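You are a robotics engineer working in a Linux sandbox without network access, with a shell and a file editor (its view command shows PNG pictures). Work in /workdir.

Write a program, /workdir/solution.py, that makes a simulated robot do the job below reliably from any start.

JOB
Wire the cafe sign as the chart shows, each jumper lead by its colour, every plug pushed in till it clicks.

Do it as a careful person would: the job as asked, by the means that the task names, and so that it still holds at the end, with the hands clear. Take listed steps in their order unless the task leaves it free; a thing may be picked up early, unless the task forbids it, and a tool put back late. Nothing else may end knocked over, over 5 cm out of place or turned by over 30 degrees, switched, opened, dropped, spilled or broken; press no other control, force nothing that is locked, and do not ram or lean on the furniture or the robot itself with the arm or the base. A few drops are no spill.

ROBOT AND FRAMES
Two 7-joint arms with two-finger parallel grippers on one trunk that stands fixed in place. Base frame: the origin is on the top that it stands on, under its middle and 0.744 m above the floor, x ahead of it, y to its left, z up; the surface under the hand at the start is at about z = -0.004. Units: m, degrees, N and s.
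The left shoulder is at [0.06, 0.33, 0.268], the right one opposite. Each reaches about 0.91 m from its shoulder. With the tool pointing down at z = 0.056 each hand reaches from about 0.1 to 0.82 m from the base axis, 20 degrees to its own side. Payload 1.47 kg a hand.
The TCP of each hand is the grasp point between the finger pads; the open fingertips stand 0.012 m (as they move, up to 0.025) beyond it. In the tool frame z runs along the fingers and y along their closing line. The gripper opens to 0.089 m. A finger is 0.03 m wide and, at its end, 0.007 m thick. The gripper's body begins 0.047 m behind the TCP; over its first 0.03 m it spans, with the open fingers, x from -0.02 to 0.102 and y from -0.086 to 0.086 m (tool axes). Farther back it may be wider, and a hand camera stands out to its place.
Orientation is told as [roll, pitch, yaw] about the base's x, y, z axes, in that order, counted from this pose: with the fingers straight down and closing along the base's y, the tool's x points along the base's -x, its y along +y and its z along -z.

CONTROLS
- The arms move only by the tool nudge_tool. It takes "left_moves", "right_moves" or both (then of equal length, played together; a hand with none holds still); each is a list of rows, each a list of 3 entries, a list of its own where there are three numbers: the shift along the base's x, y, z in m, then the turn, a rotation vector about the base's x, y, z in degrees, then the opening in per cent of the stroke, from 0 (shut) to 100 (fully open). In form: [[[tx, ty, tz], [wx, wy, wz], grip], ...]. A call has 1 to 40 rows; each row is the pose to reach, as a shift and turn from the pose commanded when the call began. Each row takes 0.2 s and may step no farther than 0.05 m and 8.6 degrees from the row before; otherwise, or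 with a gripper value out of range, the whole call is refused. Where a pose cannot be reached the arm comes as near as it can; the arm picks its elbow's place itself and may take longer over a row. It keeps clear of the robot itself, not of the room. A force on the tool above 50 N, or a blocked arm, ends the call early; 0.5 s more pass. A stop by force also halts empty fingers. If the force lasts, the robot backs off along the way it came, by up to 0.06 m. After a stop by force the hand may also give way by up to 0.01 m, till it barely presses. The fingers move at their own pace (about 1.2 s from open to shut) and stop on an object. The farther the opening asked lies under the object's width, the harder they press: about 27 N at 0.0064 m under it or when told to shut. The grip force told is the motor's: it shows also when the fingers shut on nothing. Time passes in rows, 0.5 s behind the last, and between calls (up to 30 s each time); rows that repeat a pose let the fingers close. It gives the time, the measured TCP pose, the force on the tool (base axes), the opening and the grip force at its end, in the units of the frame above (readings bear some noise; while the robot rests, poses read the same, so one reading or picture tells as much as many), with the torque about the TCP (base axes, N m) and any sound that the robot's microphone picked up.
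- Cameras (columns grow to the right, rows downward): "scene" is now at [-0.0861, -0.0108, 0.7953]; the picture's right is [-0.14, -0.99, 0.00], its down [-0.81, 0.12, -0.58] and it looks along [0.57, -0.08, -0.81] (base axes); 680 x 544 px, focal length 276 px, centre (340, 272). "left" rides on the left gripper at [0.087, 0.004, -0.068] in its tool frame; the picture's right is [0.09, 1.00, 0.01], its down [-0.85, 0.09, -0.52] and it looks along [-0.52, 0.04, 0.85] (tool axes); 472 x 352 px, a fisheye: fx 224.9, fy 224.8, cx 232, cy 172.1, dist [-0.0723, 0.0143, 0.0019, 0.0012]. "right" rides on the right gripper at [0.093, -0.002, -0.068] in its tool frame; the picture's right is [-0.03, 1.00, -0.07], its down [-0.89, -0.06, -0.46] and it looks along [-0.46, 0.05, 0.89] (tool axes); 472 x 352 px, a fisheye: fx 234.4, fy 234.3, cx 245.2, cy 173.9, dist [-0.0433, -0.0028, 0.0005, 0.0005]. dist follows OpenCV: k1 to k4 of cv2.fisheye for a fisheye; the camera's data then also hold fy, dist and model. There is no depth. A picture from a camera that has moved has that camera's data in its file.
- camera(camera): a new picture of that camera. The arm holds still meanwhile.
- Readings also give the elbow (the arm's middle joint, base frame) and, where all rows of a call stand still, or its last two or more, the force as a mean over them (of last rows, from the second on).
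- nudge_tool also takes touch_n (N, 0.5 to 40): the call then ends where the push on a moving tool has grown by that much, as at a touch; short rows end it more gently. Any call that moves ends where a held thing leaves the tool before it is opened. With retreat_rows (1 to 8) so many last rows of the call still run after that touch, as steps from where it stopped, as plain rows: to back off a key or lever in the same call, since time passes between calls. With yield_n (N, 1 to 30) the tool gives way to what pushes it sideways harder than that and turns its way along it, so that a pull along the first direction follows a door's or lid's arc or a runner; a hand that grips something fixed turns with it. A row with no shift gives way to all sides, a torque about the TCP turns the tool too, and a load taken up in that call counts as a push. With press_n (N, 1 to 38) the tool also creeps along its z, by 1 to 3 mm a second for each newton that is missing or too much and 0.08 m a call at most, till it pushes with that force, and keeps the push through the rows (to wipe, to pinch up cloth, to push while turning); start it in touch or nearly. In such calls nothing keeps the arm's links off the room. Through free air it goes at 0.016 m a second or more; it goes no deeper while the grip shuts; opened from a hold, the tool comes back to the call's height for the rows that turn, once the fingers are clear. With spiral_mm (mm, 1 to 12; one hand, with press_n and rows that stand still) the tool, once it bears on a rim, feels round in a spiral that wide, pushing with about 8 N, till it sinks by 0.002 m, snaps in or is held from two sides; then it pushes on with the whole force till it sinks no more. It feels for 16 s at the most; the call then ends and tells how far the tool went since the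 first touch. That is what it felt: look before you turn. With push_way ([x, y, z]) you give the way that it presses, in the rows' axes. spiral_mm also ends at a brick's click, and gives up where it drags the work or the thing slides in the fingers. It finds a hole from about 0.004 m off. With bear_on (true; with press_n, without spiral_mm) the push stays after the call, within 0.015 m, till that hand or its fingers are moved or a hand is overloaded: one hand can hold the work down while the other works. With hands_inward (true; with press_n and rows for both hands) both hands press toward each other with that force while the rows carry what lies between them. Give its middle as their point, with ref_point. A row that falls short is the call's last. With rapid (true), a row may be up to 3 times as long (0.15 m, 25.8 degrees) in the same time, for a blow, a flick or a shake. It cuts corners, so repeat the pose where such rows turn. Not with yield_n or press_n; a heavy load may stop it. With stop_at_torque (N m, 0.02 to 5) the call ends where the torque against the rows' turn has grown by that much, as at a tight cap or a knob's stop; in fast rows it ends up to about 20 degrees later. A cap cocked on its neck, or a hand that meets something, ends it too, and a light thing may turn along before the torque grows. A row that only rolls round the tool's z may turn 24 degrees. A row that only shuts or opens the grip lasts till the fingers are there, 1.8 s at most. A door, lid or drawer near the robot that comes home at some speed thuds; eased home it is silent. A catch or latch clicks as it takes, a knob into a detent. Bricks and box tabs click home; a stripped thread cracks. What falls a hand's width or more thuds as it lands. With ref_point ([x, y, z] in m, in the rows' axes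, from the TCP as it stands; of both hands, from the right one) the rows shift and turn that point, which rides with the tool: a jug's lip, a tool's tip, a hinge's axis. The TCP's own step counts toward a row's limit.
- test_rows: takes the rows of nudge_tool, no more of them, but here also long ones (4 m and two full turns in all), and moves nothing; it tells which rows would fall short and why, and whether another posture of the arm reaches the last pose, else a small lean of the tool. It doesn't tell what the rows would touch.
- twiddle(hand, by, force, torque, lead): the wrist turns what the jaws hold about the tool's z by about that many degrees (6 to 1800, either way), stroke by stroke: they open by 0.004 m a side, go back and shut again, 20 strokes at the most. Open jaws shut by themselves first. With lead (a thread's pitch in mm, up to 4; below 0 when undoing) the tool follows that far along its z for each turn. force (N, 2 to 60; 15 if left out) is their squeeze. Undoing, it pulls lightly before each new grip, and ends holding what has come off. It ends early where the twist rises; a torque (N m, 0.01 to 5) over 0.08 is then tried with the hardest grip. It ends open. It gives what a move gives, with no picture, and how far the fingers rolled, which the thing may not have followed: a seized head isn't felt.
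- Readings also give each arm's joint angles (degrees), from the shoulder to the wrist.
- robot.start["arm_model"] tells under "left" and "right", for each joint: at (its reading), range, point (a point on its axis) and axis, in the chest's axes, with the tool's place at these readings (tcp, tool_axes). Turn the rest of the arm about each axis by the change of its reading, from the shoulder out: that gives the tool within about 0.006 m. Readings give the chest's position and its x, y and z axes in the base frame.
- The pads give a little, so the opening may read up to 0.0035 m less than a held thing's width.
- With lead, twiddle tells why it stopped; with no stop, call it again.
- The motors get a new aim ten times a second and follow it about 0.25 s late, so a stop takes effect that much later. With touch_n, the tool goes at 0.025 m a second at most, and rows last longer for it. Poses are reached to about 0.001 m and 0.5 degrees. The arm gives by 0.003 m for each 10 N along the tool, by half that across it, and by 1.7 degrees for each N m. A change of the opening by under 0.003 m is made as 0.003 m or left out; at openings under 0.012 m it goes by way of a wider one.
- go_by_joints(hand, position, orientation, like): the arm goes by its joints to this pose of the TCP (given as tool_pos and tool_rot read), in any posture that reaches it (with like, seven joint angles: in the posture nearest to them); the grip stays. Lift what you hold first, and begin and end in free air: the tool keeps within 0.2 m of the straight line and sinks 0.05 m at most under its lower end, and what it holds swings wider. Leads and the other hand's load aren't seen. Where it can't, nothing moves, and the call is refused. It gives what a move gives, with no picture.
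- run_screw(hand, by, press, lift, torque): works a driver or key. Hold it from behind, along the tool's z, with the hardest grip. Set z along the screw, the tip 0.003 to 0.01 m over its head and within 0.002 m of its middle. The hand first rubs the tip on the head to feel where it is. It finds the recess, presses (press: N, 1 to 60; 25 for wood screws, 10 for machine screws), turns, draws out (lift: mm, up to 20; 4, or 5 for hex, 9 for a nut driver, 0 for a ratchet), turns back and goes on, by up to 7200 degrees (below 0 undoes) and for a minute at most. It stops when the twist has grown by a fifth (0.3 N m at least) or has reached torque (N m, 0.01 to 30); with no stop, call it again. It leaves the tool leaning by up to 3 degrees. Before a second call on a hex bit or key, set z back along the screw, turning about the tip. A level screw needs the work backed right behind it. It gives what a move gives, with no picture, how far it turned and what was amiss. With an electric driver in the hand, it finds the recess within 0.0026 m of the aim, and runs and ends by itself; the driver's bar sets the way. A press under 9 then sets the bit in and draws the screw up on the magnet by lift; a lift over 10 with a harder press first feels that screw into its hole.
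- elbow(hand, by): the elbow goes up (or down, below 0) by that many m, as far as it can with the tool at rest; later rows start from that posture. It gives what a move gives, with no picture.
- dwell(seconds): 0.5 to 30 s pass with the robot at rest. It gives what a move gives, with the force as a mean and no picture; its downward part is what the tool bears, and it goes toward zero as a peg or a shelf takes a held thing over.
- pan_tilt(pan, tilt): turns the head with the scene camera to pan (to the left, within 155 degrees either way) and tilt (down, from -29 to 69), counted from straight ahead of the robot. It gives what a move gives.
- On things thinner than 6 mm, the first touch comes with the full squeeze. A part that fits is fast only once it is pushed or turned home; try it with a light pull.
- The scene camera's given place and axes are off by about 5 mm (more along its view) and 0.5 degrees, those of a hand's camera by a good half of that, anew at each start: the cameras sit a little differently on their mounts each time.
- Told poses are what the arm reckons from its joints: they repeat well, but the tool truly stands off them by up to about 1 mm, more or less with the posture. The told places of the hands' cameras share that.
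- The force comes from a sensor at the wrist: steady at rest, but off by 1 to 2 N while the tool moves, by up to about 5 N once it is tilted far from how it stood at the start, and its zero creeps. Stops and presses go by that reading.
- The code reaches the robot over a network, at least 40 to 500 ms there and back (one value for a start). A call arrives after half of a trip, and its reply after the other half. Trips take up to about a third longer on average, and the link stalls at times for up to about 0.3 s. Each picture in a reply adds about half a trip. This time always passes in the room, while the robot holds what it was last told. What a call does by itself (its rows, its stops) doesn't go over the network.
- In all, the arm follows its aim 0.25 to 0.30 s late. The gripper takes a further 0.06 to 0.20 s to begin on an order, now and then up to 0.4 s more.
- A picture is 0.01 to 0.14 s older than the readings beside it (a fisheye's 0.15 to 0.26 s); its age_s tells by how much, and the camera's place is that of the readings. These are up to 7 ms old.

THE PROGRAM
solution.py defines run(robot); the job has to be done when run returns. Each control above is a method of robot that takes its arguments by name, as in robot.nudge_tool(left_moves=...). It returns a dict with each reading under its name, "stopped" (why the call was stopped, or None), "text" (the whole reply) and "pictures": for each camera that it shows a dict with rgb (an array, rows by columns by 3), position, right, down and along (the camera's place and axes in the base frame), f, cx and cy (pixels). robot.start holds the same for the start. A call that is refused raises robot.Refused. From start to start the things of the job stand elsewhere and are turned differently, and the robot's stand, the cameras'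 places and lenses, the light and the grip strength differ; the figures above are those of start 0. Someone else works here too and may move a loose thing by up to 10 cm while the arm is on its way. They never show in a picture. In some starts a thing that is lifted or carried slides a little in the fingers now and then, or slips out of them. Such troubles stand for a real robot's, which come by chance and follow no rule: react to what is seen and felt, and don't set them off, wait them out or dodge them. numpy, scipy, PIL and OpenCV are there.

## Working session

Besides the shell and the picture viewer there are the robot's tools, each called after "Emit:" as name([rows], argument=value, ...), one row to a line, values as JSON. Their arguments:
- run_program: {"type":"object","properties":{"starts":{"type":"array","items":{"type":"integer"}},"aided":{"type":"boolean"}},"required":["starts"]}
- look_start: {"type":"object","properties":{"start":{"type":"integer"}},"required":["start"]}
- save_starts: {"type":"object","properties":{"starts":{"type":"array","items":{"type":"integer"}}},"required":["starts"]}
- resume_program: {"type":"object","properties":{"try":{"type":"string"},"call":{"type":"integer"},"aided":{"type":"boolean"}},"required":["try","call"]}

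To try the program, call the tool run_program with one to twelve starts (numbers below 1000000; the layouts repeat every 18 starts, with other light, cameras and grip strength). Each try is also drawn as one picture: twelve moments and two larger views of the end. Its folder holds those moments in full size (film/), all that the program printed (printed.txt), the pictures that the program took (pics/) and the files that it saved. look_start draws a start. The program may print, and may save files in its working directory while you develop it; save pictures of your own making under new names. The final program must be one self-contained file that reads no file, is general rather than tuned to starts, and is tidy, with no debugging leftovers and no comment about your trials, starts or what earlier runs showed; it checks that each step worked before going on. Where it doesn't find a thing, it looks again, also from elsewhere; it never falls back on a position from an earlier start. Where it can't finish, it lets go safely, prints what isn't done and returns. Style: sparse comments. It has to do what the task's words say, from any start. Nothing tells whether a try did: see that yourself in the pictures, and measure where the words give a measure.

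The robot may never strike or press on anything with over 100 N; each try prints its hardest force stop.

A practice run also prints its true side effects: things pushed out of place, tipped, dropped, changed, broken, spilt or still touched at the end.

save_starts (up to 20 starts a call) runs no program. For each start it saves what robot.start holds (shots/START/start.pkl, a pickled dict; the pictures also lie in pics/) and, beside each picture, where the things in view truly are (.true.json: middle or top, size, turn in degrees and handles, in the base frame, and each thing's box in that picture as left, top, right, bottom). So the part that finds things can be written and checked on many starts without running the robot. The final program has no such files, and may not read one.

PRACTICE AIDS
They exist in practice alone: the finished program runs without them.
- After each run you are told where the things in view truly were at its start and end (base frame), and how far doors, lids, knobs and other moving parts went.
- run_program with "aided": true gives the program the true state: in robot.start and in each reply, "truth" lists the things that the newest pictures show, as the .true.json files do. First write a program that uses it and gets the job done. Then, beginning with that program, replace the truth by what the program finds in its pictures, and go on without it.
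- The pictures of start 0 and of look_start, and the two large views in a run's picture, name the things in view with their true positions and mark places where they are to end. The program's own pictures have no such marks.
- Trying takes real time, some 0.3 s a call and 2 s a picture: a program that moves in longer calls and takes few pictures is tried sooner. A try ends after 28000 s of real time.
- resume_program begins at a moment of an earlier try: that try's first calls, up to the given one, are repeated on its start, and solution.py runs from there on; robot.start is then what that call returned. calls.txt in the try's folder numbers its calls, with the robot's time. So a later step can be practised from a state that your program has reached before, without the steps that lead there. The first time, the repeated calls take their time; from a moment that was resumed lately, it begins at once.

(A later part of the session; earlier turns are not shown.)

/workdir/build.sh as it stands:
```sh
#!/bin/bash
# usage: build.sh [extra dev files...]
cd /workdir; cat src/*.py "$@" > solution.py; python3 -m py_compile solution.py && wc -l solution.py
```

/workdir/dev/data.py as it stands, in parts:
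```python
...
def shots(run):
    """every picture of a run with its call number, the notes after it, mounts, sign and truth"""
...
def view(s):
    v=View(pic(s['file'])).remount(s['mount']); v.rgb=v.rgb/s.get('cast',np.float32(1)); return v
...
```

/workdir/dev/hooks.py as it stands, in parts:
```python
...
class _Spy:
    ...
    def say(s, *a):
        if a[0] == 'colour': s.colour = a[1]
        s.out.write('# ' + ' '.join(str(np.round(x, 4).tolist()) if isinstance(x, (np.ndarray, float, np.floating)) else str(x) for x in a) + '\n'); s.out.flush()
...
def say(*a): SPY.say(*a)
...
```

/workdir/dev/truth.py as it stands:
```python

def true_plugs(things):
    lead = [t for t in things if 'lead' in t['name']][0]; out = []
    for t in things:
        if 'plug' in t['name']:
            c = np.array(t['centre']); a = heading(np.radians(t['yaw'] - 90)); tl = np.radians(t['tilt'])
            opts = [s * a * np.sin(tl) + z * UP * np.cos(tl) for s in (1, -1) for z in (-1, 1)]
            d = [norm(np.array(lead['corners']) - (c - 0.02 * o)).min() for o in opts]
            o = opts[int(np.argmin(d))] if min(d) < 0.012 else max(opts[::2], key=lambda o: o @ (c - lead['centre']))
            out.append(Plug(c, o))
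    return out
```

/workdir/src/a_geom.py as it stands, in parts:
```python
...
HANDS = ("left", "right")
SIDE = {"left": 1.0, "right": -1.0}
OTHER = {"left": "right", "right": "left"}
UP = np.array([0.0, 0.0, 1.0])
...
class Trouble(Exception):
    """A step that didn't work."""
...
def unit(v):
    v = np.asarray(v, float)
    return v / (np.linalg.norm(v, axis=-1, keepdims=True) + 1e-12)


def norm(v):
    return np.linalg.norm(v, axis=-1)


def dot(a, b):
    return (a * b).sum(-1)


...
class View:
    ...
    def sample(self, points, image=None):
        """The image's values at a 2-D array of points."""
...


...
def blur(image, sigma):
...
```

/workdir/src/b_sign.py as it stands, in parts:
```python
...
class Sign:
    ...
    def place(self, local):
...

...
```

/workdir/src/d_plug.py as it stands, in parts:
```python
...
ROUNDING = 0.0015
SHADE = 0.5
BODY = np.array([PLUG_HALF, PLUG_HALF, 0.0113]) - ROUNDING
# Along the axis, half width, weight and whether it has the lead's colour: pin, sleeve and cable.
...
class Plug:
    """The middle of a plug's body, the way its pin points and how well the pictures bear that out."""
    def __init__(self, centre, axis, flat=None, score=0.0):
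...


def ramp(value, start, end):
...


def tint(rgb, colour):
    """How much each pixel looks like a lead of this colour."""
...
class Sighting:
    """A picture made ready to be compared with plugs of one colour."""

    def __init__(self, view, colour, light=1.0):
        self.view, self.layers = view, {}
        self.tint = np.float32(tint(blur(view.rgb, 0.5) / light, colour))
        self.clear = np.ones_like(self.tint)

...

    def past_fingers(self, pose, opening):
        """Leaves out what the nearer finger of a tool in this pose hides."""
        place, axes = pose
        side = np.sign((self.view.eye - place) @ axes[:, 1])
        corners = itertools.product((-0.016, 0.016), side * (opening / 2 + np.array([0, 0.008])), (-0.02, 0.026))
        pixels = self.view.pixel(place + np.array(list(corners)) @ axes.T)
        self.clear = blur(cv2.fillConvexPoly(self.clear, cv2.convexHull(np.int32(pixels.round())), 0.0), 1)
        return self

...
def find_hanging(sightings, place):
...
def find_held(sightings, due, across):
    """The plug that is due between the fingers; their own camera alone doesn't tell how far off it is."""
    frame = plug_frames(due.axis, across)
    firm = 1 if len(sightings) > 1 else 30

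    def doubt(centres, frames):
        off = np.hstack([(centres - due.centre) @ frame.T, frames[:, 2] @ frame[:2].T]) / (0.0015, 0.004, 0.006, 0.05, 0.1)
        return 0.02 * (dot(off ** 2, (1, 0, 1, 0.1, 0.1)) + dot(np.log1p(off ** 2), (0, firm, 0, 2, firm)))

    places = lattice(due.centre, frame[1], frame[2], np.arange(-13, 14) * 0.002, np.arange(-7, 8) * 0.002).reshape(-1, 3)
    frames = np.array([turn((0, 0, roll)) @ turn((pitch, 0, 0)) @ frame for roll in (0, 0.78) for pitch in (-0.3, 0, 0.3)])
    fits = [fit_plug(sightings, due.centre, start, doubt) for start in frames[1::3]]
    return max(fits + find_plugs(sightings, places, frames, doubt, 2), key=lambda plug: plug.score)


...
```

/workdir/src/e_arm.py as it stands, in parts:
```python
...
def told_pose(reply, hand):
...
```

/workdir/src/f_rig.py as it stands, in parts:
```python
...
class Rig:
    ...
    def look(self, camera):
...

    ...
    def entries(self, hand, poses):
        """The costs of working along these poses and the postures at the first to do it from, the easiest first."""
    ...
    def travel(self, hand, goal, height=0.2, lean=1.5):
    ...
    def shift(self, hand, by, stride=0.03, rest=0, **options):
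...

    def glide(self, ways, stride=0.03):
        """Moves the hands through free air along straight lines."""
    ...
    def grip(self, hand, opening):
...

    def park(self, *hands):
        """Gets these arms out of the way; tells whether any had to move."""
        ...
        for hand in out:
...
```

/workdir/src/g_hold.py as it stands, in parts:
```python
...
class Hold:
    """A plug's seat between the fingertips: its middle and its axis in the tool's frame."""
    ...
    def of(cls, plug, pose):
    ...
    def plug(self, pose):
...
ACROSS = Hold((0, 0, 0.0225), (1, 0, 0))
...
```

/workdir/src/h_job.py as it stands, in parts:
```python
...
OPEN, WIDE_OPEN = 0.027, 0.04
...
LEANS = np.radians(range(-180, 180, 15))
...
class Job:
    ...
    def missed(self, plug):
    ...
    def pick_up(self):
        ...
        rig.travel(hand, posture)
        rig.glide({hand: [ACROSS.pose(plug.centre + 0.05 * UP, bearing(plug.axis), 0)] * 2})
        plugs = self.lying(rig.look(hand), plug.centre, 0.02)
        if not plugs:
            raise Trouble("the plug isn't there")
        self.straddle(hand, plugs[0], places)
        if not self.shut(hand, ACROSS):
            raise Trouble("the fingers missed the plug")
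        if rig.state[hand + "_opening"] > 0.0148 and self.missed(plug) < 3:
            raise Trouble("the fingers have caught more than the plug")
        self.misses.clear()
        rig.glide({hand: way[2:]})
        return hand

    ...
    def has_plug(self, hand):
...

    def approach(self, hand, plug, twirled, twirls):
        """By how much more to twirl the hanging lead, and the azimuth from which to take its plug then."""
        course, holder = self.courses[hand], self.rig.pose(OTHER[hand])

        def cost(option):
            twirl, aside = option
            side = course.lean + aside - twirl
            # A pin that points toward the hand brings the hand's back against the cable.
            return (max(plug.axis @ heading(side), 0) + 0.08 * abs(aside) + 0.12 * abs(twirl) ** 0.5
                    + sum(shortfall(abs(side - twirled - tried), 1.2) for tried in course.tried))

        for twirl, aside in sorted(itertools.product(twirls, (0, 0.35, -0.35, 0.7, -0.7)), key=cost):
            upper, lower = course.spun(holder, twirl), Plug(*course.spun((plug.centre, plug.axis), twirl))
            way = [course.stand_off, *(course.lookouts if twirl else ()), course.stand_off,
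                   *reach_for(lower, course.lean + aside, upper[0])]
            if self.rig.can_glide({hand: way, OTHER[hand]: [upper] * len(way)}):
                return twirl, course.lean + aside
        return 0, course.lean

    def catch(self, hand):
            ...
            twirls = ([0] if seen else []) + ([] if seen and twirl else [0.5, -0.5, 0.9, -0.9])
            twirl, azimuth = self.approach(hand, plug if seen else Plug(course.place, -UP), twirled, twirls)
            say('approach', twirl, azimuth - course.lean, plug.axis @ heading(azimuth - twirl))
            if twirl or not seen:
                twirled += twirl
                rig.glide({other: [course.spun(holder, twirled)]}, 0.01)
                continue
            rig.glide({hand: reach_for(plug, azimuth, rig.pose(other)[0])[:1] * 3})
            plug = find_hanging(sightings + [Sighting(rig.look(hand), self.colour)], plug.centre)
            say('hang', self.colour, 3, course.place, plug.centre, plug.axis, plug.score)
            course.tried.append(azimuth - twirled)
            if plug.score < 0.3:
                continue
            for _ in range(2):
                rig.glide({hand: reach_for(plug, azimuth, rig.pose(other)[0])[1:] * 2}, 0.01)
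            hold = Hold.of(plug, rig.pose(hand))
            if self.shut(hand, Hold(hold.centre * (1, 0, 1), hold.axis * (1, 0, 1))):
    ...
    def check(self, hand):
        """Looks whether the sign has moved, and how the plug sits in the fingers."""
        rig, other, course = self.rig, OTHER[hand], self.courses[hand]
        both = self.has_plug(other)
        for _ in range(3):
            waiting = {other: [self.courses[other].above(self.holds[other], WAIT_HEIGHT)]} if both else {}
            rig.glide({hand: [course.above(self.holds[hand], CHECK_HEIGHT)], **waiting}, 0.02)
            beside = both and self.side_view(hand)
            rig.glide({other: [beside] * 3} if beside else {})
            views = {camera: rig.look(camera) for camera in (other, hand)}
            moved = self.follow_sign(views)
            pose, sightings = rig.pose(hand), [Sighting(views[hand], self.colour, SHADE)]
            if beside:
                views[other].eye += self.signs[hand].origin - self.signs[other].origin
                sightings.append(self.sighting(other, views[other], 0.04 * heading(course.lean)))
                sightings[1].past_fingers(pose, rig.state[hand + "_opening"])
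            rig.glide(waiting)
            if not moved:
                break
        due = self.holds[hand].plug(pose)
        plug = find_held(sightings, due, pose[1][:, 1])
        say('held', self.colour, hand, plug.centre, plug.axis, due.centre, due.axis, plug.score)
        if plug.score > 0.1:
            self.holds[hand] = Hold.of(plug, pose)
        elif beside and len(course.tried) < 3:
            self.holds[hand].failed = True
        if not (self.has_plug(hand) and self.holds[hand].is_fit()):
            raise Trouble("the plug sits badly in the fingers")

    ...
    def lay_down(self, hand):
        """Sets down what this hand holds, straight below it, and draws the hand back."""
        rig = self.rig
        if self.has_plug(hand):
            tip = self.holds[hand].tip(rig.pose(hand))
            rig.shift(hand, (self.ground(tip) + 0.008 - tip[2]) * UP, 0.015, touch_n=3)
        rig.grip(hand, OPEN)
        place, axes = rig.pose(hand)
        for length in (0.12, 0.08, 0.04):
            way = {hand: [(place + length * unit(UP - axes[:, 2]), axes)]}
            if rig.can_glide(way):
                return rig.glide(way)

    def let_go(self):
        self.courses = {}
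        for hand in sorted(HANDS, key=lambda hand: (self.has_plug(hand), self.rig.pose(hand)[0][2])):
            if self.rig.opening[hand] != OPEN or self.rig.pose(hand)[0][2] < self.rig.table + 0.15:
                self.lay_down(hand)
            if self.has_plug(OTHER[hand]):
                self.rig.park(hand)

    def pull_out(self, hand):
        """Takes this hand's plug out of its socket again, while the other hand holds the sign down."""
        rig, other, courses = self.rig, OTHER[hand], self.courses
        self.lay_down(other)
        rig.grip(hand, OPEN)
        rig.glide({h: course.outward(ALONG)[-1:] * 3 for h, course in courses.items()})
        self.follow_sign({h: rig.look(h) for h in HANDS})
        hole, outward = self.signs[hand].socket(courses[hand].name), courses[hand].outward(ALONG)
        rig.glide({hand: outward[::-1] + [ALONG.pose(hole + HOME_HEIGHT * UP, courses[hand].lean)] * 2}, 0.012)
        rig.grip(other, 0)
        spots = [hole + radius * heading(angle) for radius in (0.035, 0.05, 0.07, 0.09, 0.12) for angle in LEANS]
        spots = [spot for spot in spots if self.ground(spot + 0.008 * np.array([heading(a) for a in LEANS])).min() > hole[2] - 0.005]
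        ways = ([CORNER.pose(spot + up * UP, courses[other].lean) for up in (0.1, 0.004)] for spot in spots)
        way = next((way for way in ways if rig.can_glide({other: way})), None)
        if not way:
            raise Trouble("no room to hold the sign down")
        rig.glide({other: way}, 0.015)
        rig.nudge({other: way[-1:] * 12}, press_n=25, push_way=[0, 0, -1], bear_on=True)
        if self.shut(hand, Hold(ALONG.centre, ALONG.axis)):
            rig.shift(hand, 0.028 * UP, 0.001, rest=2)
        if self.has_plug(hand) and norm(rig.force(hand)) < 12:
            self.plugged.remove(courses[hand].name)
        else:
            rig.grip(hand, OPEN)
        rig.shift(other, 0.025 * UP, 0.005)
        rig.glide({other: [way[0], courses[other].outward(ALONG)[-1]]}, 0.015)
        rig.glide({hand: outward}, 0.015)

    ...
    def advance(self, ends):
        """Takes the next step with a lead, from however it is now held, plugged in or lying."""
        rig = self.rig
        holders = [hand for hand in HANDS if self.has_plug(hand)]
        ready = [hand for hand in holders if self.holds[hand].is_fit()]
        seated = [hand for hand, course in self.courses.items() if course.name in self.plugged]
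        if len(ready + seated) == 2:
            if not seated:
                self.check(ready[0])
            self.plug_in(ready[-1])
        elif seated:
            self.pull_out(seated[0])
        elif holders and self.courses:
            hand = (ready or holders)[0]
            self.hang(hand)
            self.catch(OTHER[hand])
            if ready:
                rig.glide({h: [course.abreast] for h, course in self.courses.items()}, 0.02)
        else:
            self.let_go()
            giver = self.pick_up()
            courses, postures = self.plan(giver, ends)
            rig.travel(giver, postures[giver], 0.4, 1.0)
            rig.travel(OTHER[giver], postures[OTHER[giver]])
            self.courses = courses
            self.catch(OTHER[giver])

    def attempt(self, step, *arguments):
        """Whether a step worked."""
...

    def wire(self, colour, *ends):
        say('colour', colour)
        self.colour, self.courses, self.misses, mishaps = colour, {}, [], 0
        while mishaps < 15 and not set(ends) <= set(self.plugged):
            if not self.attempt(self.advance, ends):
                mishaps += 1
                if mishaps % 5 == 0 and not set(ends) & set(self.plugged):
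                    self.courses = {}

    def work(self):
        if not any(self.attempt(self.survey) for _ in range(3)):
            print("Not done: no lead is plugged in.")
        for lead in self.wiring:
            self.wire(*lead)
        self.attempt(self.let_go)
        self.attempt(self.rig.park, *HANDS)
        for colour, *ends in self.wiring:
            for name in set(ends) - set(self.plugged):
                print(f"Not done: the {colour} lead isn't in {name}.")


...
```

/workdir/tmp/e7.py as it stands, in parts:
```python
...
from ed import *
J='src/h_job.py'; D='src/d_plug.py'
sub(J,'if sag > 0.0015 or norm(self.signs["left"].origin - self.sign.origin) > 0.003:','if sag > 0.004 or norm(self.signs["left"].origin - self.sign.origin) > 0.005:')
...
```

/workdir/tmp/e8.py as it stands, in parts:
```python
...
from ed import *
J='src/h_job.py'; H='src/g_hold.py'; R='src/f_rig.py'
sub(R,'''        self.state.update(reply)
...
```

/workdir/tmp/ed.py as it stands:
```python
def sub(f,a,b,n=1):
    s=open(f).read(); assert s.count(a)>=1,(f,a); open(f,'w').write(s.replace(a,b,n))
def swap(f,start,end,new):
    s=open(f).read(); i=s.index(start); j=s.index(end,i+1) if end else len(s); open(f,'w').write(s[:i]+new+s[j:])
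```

View /workdir/tmp/v.png

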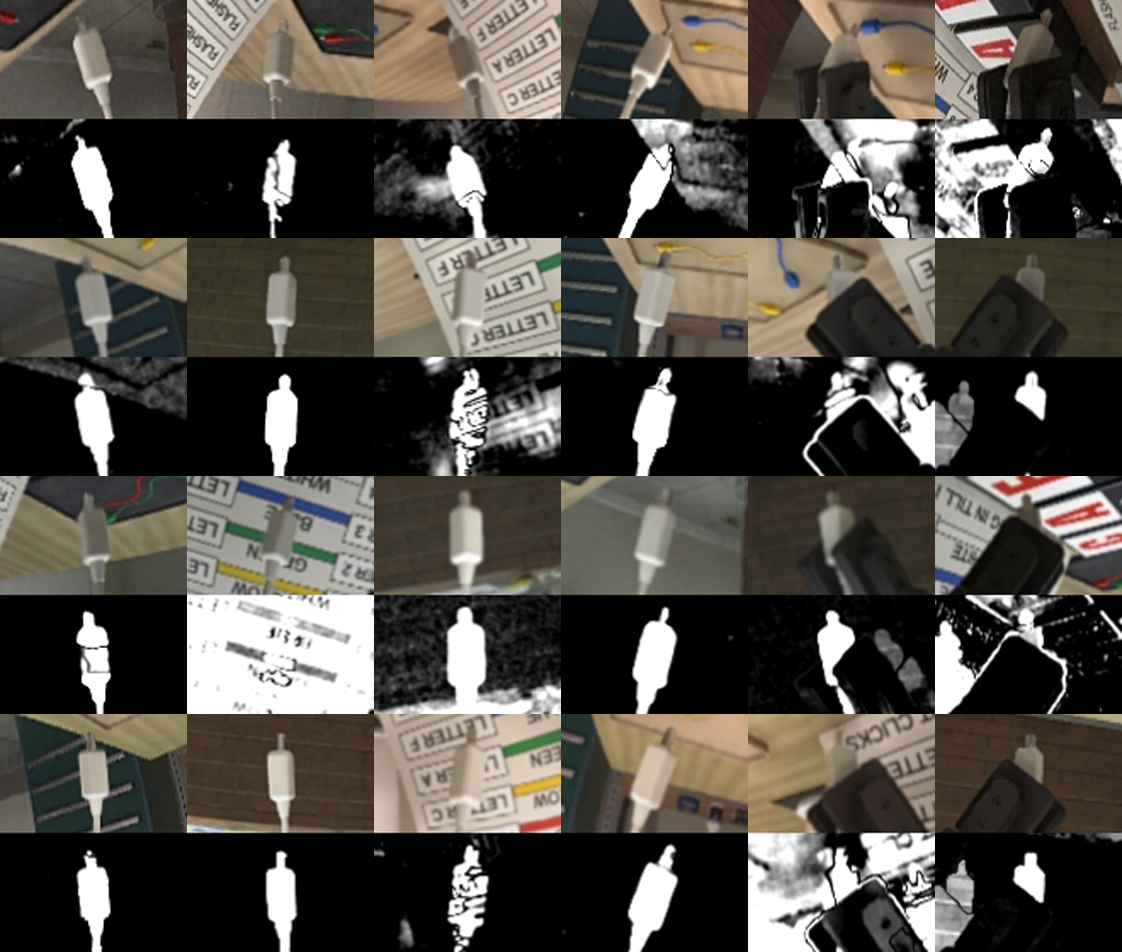

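```bash
cd /workdir && python3 - <<'EOF'
exec(open('/workdir/tmp/ed.py').read())
swap('src/d_plug.py','    def __init__(self, view, colour, light','    def past_fingers','''    def __init__(self, view, colour, due=None):
        self.view, self.layers, rgb = view, {}, blur(view.rgb, 0.5)
        if colour == "white" and due:
            # White takes on the shade and tinge of what is near it.
            rgb *= 130 / np.maximum(np.median(view.sample(np.linspace(-0.008, 0.008, 9)[:, None, None] * due.axis + due.centre), 0), 25)
        self.tint = np.float32(tint(rgb, colour))
        self.clear = np.ones_like(self.tint)

    def against(self, backdrop):
        """Tells a white plug by what differs, beyond a change of light, from the same view without it."""
        rgb = blur(self.view.rgb, 0.7)
        change = np.log((rgb + 25) / (blur(backdrop.rgb, 0.7) + 25))
        change -= np.median(change[rgb.min(-1) > 40], 0)
        for reach in (0.2, 0.1):
            alike = np.exp(-(norm(change)[..., None] / reach) ** 2) * np.ones_like(change)
            change -= blur(alike * change, 7) / (blur(alike, 7) + 0.03)
        differs = ndimage.grey_closing(ramp(norm(change), 0.08, 0.2), 3)
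        self.tint = np.float32(differs * tint(1.6 * (0.6 * rgb + 0.4 * rgb.mean(-1, keepdims=True)), "white"))
        return self

''')
sub('src/d_plug.py','SHADE = 0.5\n','')
sub('src/d_plug.py','''    firm = 1 if len(sightings) > 1 else 30
''','''    firm, steady = (1, 1) if len(sightings) > 1 else (30, 5)
''')
sub('src/d_plug.py','(1, 0, 1, 0.1, 0.1)) + dot(np.log1p(off ** 2), (0, firm, 0, 2, firm)))','(1, 0, steady, 0.1, 0.1)) + dot(np.log1p(off ** 2), (0, 2 * firm, 0, 2, firm)))')
sub('src/d_plug.py','(0.0015, 0.004, 0.006, 0.05, 0.1)','(0.0015, 0.005, 0.006, 0.05, 0.1)')
sub('src/h_job.py','''            pose, sightings = rig.pose(hand), [Sighting(views[hand], self.colour, SHADE)]
''','''            pose = rig.pose(hand)
            due = self.holds[hand].plug(pose)
            sightings = [Sighting(views[hand], self.colour, due)]
''')
sub('src/h_job.py','''                break
        due = self.holds[hand].plug(pose)
''','''                break
''')
sub('src/h_job.py','[Sighting(rig.look(hand), self.colour)], plug.centre)','[Sighting(rig.look(hand), self.colour, plug)], plug.centre)')
EOF
cat > dev/t_held.py <<'EOF'
# offline: find_held on all logged checks
exec(open('/workdir/dev/data.py').read())
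cols=sys.argv[1].split(',')
for run in sys.argv[2:]:
    S=shots(run); print(run[5:],end=': '); last={}
    for l in open(run+'/trace.txt'):
        if l[0].isdigit(): n=int(l.split()[0])
        if not l.startswith('# held') or l.split()[2] not in cols: continue
        c,h=l.split()[2:4]; i=max(k for k,s in enumerate(S) if s['n']<=n and s['hand']==h); s,o=S[i],S[i-1]
        b=S[i+1] if i+1<len(S) and S[i+1]['n']<=n else None
        A=[np.array(eval(x)) for x in re.findall(r'\[[-0-9., e]+\]',l)]
        pose=told_pose(s['state'],h); both=0.009<s['state'][OTHER[h]+'_opening']<0.021
        due=Plug(A[2],A[3]) if both else last[h].plug(pose); sg=[Sighting(view(s),c,due)]
        if both:
            v=view(o); v.eye=v.eye+s['sign'].origin-o['sign'].origin
            sg.append(Sighting(v,c).past_fingers(pose,s['state'][h+'_opening']))
            if b: sg[1].against(view(b))
        p=find_held(sg,due,pose[1][:,1]); last[h]=Hold.of(p,pose)
        T=[t for t in s['truth']+o['truth'] if t['name']==c+' jumper plug'] or [{'centre':due.centre,'tilt':'?'}]
        t=min(T,key=lambda t:norm(t['centre']-p.centre))
        out=unit(pose[1][:,0]*(1,1,0)); F=np.column_stack([out,np.cross(UP,out),UP])
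        e=1000*(p.centre-t['centre'])@F
        print(f"{c[0]}{len(sg)}[{e[0]:.0f} {e[2]:.0f}]T{t['tilt']}t{np.degrees(np.arccos(min(1,-p.axis[2]))):.0f}s{100*p.score:.0f}",end=' ',flush=True)
    print()
EOF
(python3 dev/t_held.py white runs/025* > tmp/o1 &  python3 dev/t_held.py white runs/021* runs/020_start{13,15,16,17,6} > tmp/o2; wait; cat tmp/o1 tmp/o2); python3 tmp/d.py runs/025*; python3 -c "
import cv2; a=cv2.imread('tmp/v.png'); import numpy as np; cv2.imwrite('tmp/v.png',np.vstack([a[119+238*k:238+238*k] for k in range(4)]))"
```

```text
025_start4005: w2[0 -0]T3t3s42 w2[1 -1]T1t1s51 w1[-0 -1]T2t2s32 w2[0 -0]T5t2s37 w2[-0 -0]T0t0s38 w1[-0 -2]T7t3s26 
025_start5404: w2[-0 -0]T1t2s39 w2[1 -2]T2t0s38 w1[-0 -0]T1t4s36 
025_start5408: w2[-2 -1]T1t0s50 w2[-2 -2]T1t1s40 w1[-2 -0]T0t2s36 
025_start5412: w2[-0 0]T2t5s40 w2[-0 -0]T1t2s31 w1[-0 -0]T4t7s46 
021_start1003: w2[-0 -2]T0t0s46 w2[-2 -2]T1t0s36 w1[-0 -2]T0t0s39 
021_start2003: w2[0 -1]T5t3s49 w2[-0 -2]T2t1s27 w1[0 -2]T4t3s47 w1[5 -12]T58t4s23 w1[4 -12]T64t4s13 w2[0 -1]T4t0s38 w2[-1 -1]T2t1s26 w1[0 -2]T3t0s72 w1[0 -5]T2t1s51 w1[1 -2]T2t1s61 w2[-0 -1]T1t2s43 w2[-1 -1]T2t1s29 w1[0 -1]T3t1s33 
021_start3007: w2[-1 -1]T2t2s47 w2[-2 -3]T0t1s27 w1[-0 -0]T3t1s33 
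021_start4005: w2[-1 -1]T13t5s48 w2[-1 -0]T3t1s26 w1[-1 -1]T7t1s55 
020_start13: w2[0 0]T1t0s50 w2[0 -4]T0t2s26 w1[0 0]T1t0s37 
020_start15: w2[0 1]T4t0s38 w2[0 1]T1t2s35 w1[1 1]T6t2s33 
020_start16: w2[0 -1]T1t7s30 w2[0 -2]T3t1s28 w1[1 -1]T6t1s36 
020_start17: w2[0 -1]T3t1s48 w2[-1 -1]T4t0s27 w1[0 -1]T3t2s50 
020_start6: w2[1 -0]T0t1s57 w2[1 -1]T2t1s27 w1[0 1]T2t1s40 
```

View /workdir/tmp/v.png

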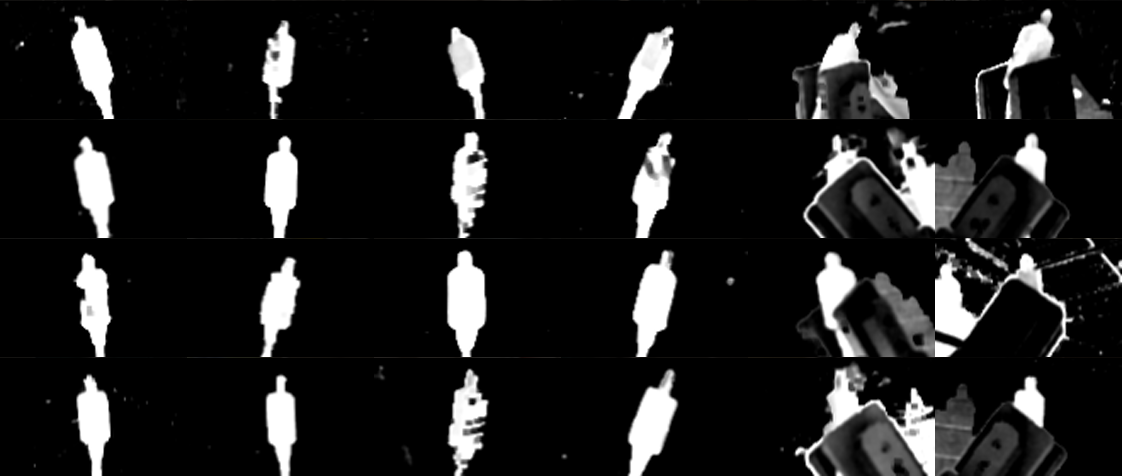

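```bash
cd /workdir && cat > dev/t_hang.py <<'EOF'
exec(open('/workdir/dev/data.py').read())
_f=find_plugs
def find_plugs(*a): global ALL; ALL=_f(*a); return ALL
for run in sys.argv[2:]:
    S=shots(run); print(run[5:],end=': ')
    for l in open(run+'/trace.txt'):
        if l[0].isdigit(): n=int(l.split()[0])
        if not l.startswith('# hang '+sys.argv[1]): continue
        c,k=l.split()[2:4]; A=[np.array(eval(x)) for x in re.findall(r'\[[-0-9., e]+\]',l)]; i=max(j for j,s in enumerate(S) if s['n']<=n)
        if k=='2': sg=[Sighting(view(S[j-1]),c).against(view(S[j])) for j in (i-2,i)] if 'dodge' in S[i]['notes'] else [Sighting(view(x),c) for x in S[i-1:i+1]]
        p=find_hanging(sg,A[0]) if k=='2' else find_hanging(sg+[Sighting(view(S[i]),c,p)],p.centre)
        t=min([t for t in S[i]['truth']+S[i-1]['truth'] if t['name']==c+' jumper plug'],key=lambda t:t['centre'][2])
        print(f"{k}{'d' if 'dodge' in S[i]['notes'] else ''}:{1000*norm(p.centre-t['centre']):.0f}/{1000*norm(A[1]-t['centre']):.0f} s{100*p.score:.0f}/{100*max([q.score for q in ALL[1:]]+[0]):.0f}",end=' | ',flush=True)
    print()
EOF
(python3 dev/t_hang.py white runs/025_start{4005,5404} > tmp/o1 &  python3 dev/t_hang.py white runs/025_start54{08,12} > tmp/o2; wait; cat tmp/o1 tmp/o2)
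python3 - <<'EOF'
exec(open('/workdir/tmp/ed.py').read())
swap('src/h_job.py','    def let_go','    def pull_out','''    def carry_aside(self, hand):
        """Trails the lead that hangs from this hand out beside the sign."""
        rig, options = self.rig, []
        for azimuth in LEANS[::3]:
            way = [ACROSS.pose(self.sign.place((ahead, SIDE[hand] * 0.35, up)), azimuth, -0.2)
                   for ahead, up in ((-0.07, 0.3), (-0.07, 0.17), (0.08, 0))]
            options += [(cost, way, posture) for cost, posture in rig.entries(hand, way)[:1]]
        if options:
            _, way, posture = min(options, key=lambda option: option[0])
            rig.shift(hand, max(way[0][0][2] - rig.pose(hand)[0][2], 0) * UP)
            rig.park(OTHER[hand])
            rig.travel(hand, posture, 0.33, 1.0)
            rig.glide({hand: way}, 0.02)

    def let_go(self):
        rig, self.courses = self.rig, {}
        for hand in sorted(HANDS, key=lambda hand: (self.has_plug(hand), rig.pose(hand)[0][2])):
            if self.has_plug(hand) and not self.has_plug(OTHER[hand]) and len(self.plugged) % 2 == 0:
                self.attempt(self.carry_aside, hand)
            if rig.opening[hand] != OPEN or rig.pose(hand)[0][2] < rig.table + 0.15:
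                self.lay_down(hand)

''')
sub('src/h_job.py','''        if self.has_plug(hand):
            tip = self.holds''','''        if self.has_plug(hand) and not self.has_plug(OTHER[hand]):
            tip = self.holds''')
EOF
sed -n '/def lay_down/,/def carry_aside/p' src/h_job.py
```

```text
025_start4005: 2d:1/1 s76/50 | 3:3/3 s66/19 | 2d:1/1 s70/39 | 3:2/1 s62/26 | 2:5/8 s28/25 | 2d:5/5 s48/33 | 3:3/1 s35/27 | 2d:2/18 s56/0 | 2:80/79 s31/24 | 2d:3/3 s61/0 | 3:3/3 s64/0 | 
025_start5404: 2d:2/3 s76/51 | 3:2/2 s80/28 | 2d:3/2 s71/42 | 3:2/2 s58/33 | 
025_start5408: 2d:1/1 s71/42 | 3:2/3 s58/29 | 2d:3/2 s65/42 | 3:3/3 s71/11 | 
025_start5412: 2d:2/2 s99/56 | 3:1/1 s96/0 | 2d:3/3 s76/0 | 3:4/4 s55/31 | 
    def lay_down(self, hand):
        """Sets down what this hand holds, straight below it, and draws the hand back."""
        rig = self.rig
        if self.has_plug(hand) and not self.has_plug(OTHER[hand]):
            tip = self.holds[hand].tip(rig.pose(hand))
            rig.shift(hand, (self.ground(tip) + 0.008 - tip[2]) * UP, 0.015, touch_n=3)
        rig.grip(hand, OPEN)
        place, axes = rig.pose(hand)
        for length in (0.12, 0.08, 0.04):
            way = {hand: [(place + length * unit(UP - axes[:, 2]), axes)]}
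            if rig.can_glide(way):
                return rig.glide(way)

    def carry_aside(self, hand):
```

```bash
cd /workdir && python3 - <<'EOF'
exec(open('/workdir/tmp/ed.py').read())
sub('src/h_job.py','''        rig, self.courses = self.rig, {}
        for hand in sorted(HANDS, key=lambda hand: (self.has_plug(hand), rig.pose(hand)[0][2])):
            if self.has_plug(hand) and not self.has_plug(OTHER[hand]) and len(self.plugged) % 2 == 0:''','''        rig, loose, self.courses = self.rig, not self.seated(), {}
        for hand in sorted(HANDS, key=lambda hand: (self.has_plug(hand), rig.pose(hand)[0][2])):
            if loose and self.has_plug(hand) and not self.has_plug(OTHER[hand]):''')
sub('src/h_job.py','''    def approach(self''','''    def seated(self):
        """The hands whose ends of the lead are plugged in."""
        return [hand for hand, course in self.courses.items() if course.name in self.plugged]

    def approach(self''')
sub('src/h_job.py','''        rig = self.rig
        holders = [hand''','''        rig, seated = self.rig, self.seated()
        holders = [hand''')
sub('src/h_job.py','''        seated = [hand for hand, course in self.courses.items() if course.name in self.plugged]
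        if len(ready''','''        if len(ready''')
sub('src/h_job.py','''self.missed(plug) < 3:
            raise Trouble("the fingers have''','''self.missed(plug) < 3:
            rig.grip(hand, OPEN)
            raise Trouble("the fingers have''')
swap('src/h_job.py','    def wire(self','    def work','''    def wire(self, colour, *ends):
        say('colour', colour)
        self.colour, self.misses, mishaps = colour, [], 0
        while mishaps < 15 and not set(ends) <= set(self.plugged):
            if not self.attempt(self.advance, ends):
                mishaps += 1
                if mishaps % 5 == 0 and not self.seated():
                    self.attempt(self.let_go)
        self.attempt(self.let_go)

''')
sub('src/h_job.py','''        self.attempt(self.let_go)
        self.attempt(self.rig.park''','''        self.attempt(self.rig.park''')
EOF
cat > dev/giveup.py <<'EOF'


_wire, _catch, _count = Job.wire, Job.catch, {}
Job.wire = lambda self, colour, *ends: colour in ('blue', 'white') and _wire(self, colour, *ends)
def catch(self, hand):
    _catch(self, hand); _count[self.colour] = _count.get(self.colour, 0) + 1
    if _count[self.colour] == (1 if self.colour == 'blue' else 2):
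        say('trouble INJECT let go'); self.attempt(self.let_go); raise Trouble('injected')
Job.catch = catch
EOF
./build.sh dev/hooks.py dev/giveup.py
```

```text
1786 solution.py
```

Emit:
run_program(starts=[5412,5], aided=true)

```text
start 5412: the program ran to its end; ended at 902 s after 495 calls; force stops 0; side effects: none; picture: runs/026_start5412/film.png
truly, at the start (base frame, m): red jumper lead middle [0.482, -0.394, 0.003]; red jumper plug middle [0.605, -0.411, 0.007], turned 70.0 degrees; red jumper plug middle [0.354, -0.392, 0.007], turned 89.0 degrees; yellow jumper lead middle [0.446, 0.348, 0.003]; yellow jumper plug middle [0.568, 0.378, 0.007], turned 104.0 degrees; yellow jumper plug middle [0.333, 0.364, 0.007], turned 64.0 degrees; green jumper lead middle [0.513, -0.455, 0.003]; green jumper plug middle [0.625, -0.435, 0.007], turned 75.0 degrees; green jumper plug middle [0.399, -0.498, 0.007], turned 101.0 degrees; blue jumper lead middle [0.443, 0.272, 0.003]; blue jumper plug middle [0.568, 0.286, 0.007], turned 95.0 degrees; blue jumper plug middle [0.325, 0.289, 0.007], turned 61.0 degrees; white jumper lead middle [0.476, -0.319, 0.003]; white jumper plug middle [0.601, -0.33, 0.007], turned 82.0 degrees; white jumper plug middle [0.366, -0.366, 0.007], turned 150.0 degrees; wiring chart middle [0.173, -0.022, 0.13], turned 93.0 degrees
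truly, at the end (base frame, m): red jumper lead middle [0.482, -0.394, 0.003]; red jumper plug middle [0.605, -0.411, 0.007], turned 70.0 degrees; red jumper plug middle [0.354, -0.392, 0.007], turned 89.0 degrees; yellow jumper lead middle [0.445, 0.349, 0.003]; yellow jumper plug middle [0.331, 0.365, 0.007], turned 65.0 degrees; green jumper lead middle [0.513, -0.455, 0.003]; green jumper plug middle [0.625, -0.435, 0.007], turned 75.0 degrees; green jumper plug middle [0.399, -0.498, 0.007], turned 101.0 degrees; blue jumper lead middle [0.475, 0.004, 0.105]; blue jumper plug middle [0.521, 0.005, 0.054], turned 94.0 degrees; blue jumper plug middle [0.426, -0.024, 0.053], turned 150.0 degrees; white jumper lead middle [0.448, 0.033, 0.112]; white jumper plug middle [0.516, 0.041, 0.054], turned 135.0 degrees; white jumper plug middle [0.417, 0.059, 0.054], turned 60.0 degrees; black parts tray middle [0.478, -0.407, 0.004], turned 97.0 degrees; beige parts tray middle [0.447, 0.347, 0.004], turned 84.0 degrees
blue: injected
white: injected
Not done: the red lead isn't in FLASHER IN.
Not done: the red lead isn't in SUPPLY.
Not done: the yellow lead isn't in LETTER C.
Not done: the yellow lead isn't in FLASHER 1.
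Not done: the green lead isn't in FLASHER 2.
Not done: the green lead isn't in LETTER A.

start 5: the program ran to its end; ended at 805 s after 469 calls; force stops 0; side effects: none; picture: runs/026_start5/film.png
truly, at the start (base frame, m): red jumper lead middle [0.379, -0.396, 0.006]; red jumper plug middle [0.507, -0.405, 0.009], turned 82.0 degrees; red jumper plug middle [0.259, -0.416, 0.009], turned 135.0 degrees; yellow jumper lead middle [0.463, 0.362, 0.005]; yellow jumper plug middle [0.578, 0.33, 0.009], turned 68.0 degrees; yellow jumper plug middle [0.358, 0.303, 0.009], turned 153.0 degrees; green jumper lead middle [0.391, -0.496, 0.005]; green jumper plug middle [0.507, -0.458, 0.009], turned 104.0 degrees; green jumper plug middle [0.283, -0.524, 0.009], turned 130.0 degrees; blue jumper lead middle [0.467, 0.243, 0.005]; blue jumper plug middle [0.589, 0.262, 0.009], turned 93.0 degrees; blue jumper plug middle [0.352, 0.251, 0.009], turned 59.0 degrees; white jumper lead middle [0.389, -0.367, 0.005]; white jumper plug middle [0.511, -0.378, 0.009], turned 74.0 degrees; white jumper plug middle [0.264, -0.383, 0.009], turned 99.0 degrees; wiring chart middle [0.19, -0.031, 0.131], turned 86.0 degrees
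truly, at the end (base frame, m): red jumper lead middle [0.38, -0.398, 0.006]; red jumper plug middle [0.51, -0.406, 0.009], turned 85.0 degrees; red jumper plug middle [0.259, -0.416, 0.009], turned 135.0 degrees; yellow jumper lead middle [0.463, 0.361, 0.005]; yellow jumper plug middle [0.578, 0.331, 0.009], turned 67.0 degrees; yellow jumper plug middle [0.353, 0.304, 0.009], turned 148.0 degrees; green jumper lead middle [0.391, -0.496, 0.005]; green jumper plug middle [0.507, -0.458, 0.009], turned 104.0 degrees; green jumper plug middle [0.283, -0.524, 0.009], turned 130.0 degrees; blue jumper lead middle [0.49, 0.012, 0.102]; blue jumper plug middle [0.535, 0.005, 0.06], turned 59.0 degrees; blue jumper plug middle [0.429, -0.012, 0.06], turned 150.0 degrees; white jumper lead middle [0.476, 0.064, 0.126]; white jumper plug middle [0.536, 0.045, 0.059], turned 150.0 degrees; white jumper plug middle [0.431, 0.078, 0.06], turned 45.0 degrees; black parts tray middle [0.401, -0.422, 0.006], turned 99.0 degrees
blue: injected
white: injected
Not done: the red lead isn't in FLASHER IN.
Not done: the red lead isn't in SUPPLY.
Not done: the yellow lead isn't in FLASHER 1.
Not done: the yellow lead isn't in LETTER C.
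Not done: the green lead isn't in LETTER A.
Not done: the green lead isn't in FLASHER 2.
```

```bash
cd /workdir && ls && cat build.sh && wc -l src/*.py && ./build.sh dev/hooks.py && wc -l solution.py && cat dev/hooks.py
```

```text
__pycache__
build.sh
dev
old
pics
runs
shots
solution.py
src
start0
tmp
#!/bin/bash
# usage: build.sh [extra dev files...]
cd /workdir; cat src/*.py "$@" > solution.py; python3 -m py_compile solution.py && wc -l solution.py
  137 src/a_geom.py
  183 src/b_sign.py
   92 src/c_chart.py
  216 src/d_plug.py
  162 src/e_arm.py
  212 src/f_rig.py
  104 src/g_hold.py
  627 src/h_job.py
 1733 total
1777 solution.py
1777 solution.py


import pickle as _pickle, time as _time, traceback as _tb
class _Spy:
    colour = None
    def __init__(s, robot):
        s._r = robot; s.start = robot.start; s.Refused = robot.Refused; s.n = 0; s.log = []; s.truth = {}
        s.out = open('trace.txt', 'w')
        s._note('start', {}, robot.start)
    def _note(s, name, kw, r):
        s.log.append((s.n, name, kw, {k: v for k, v in r.items() if k not in ('pictures', 'text')}))
        if r.get('truth'):
            for c in COLOURS:
                t = [x for x in r['truth'] if x['name'].startswith(c)]
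                if len(t) == 3: s.truth[c] = t
        known = ('left_', 'right_', 'chest', 'head', 'pictures', 'text', 'truth', 'arm_model')
        odd = {k: v for k, v in r.items() if not k.startswith(known) and k not in ('t', 'taken') and 'allow a turn' not in k and v is not None}
        h = kw.get('hand') or kw.get('camera') or ('left' if 'left_moves' in kw else 'right' if 'right_moves' in kw else None)
        line = f"{s.n} t={r.get('t')} {name} {h} " + str({k: v for k, v in kw.items() if k in ('touch_n', 'press_n', 'spiral_mm')} or '')
        if h in HANDS and h+'_tool_pos' in r:
            line += f" {r[h+'_tool_pos']} {r[h+'_tool_rot']} F{r[h+'_contact_force']} op {r[h+'_opening']} g{r[h+'_grasp_force']}"
            if name == 'go_by_joints': line += f" q{np.round(r[h+'_joint angles']).astype(int).tolist()} dq {np.abs(np.array(r[h+'_joint angles'])-kw['like']).max():.1f}"
        if s.colour in s.truth and name != 'camera': line += ' | ' + ' '.join(f"{x['centre']}y{x['yaw']:.0f}t{x['tilt']}" for x in s.truth[s.colour] if 'plug' in x['name'])
        s.out.write(line + (f' {odd}' if odd else '') + '\n'); s.out.flush()
    def say(s, *a):
        if a[0] == 'colour': s.colour = a[1]
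        s.out.write('# ' + ' '.join(str(np.round(x, 4).tolist()) if isinstance(x, (np.ndarray, float, np.floating)) else str(x) for x in a) + '\n'); s.out.flush()
    def __getattr__(s, name):
        def f(**kw):
            try: r = getattr(s._r, name)(**kw)
            except s._r.Refused as e:
                s.n += 1; s.log.append((s.n, name, kw, str(e))); s.say(s.n, 'REFUSED', name, e); raise
            s.n += 1; s._note(name, kw, r); return r
        return f
SPY = None
def say(*a): SPY.say(*a)
_run = run
def run(robot):
    global SPY
    SPY = _Spy(robot); t = _time.process_time()
    try: _run(SPY)
    except Exception: say(_tb.format_exc()); print(_tb.format_exc()[-70:])
    finally:
        say('cpu', _time.process_time() - t); _pickle.dump(SPY.log, open('log.pkl', 'wb'))
```

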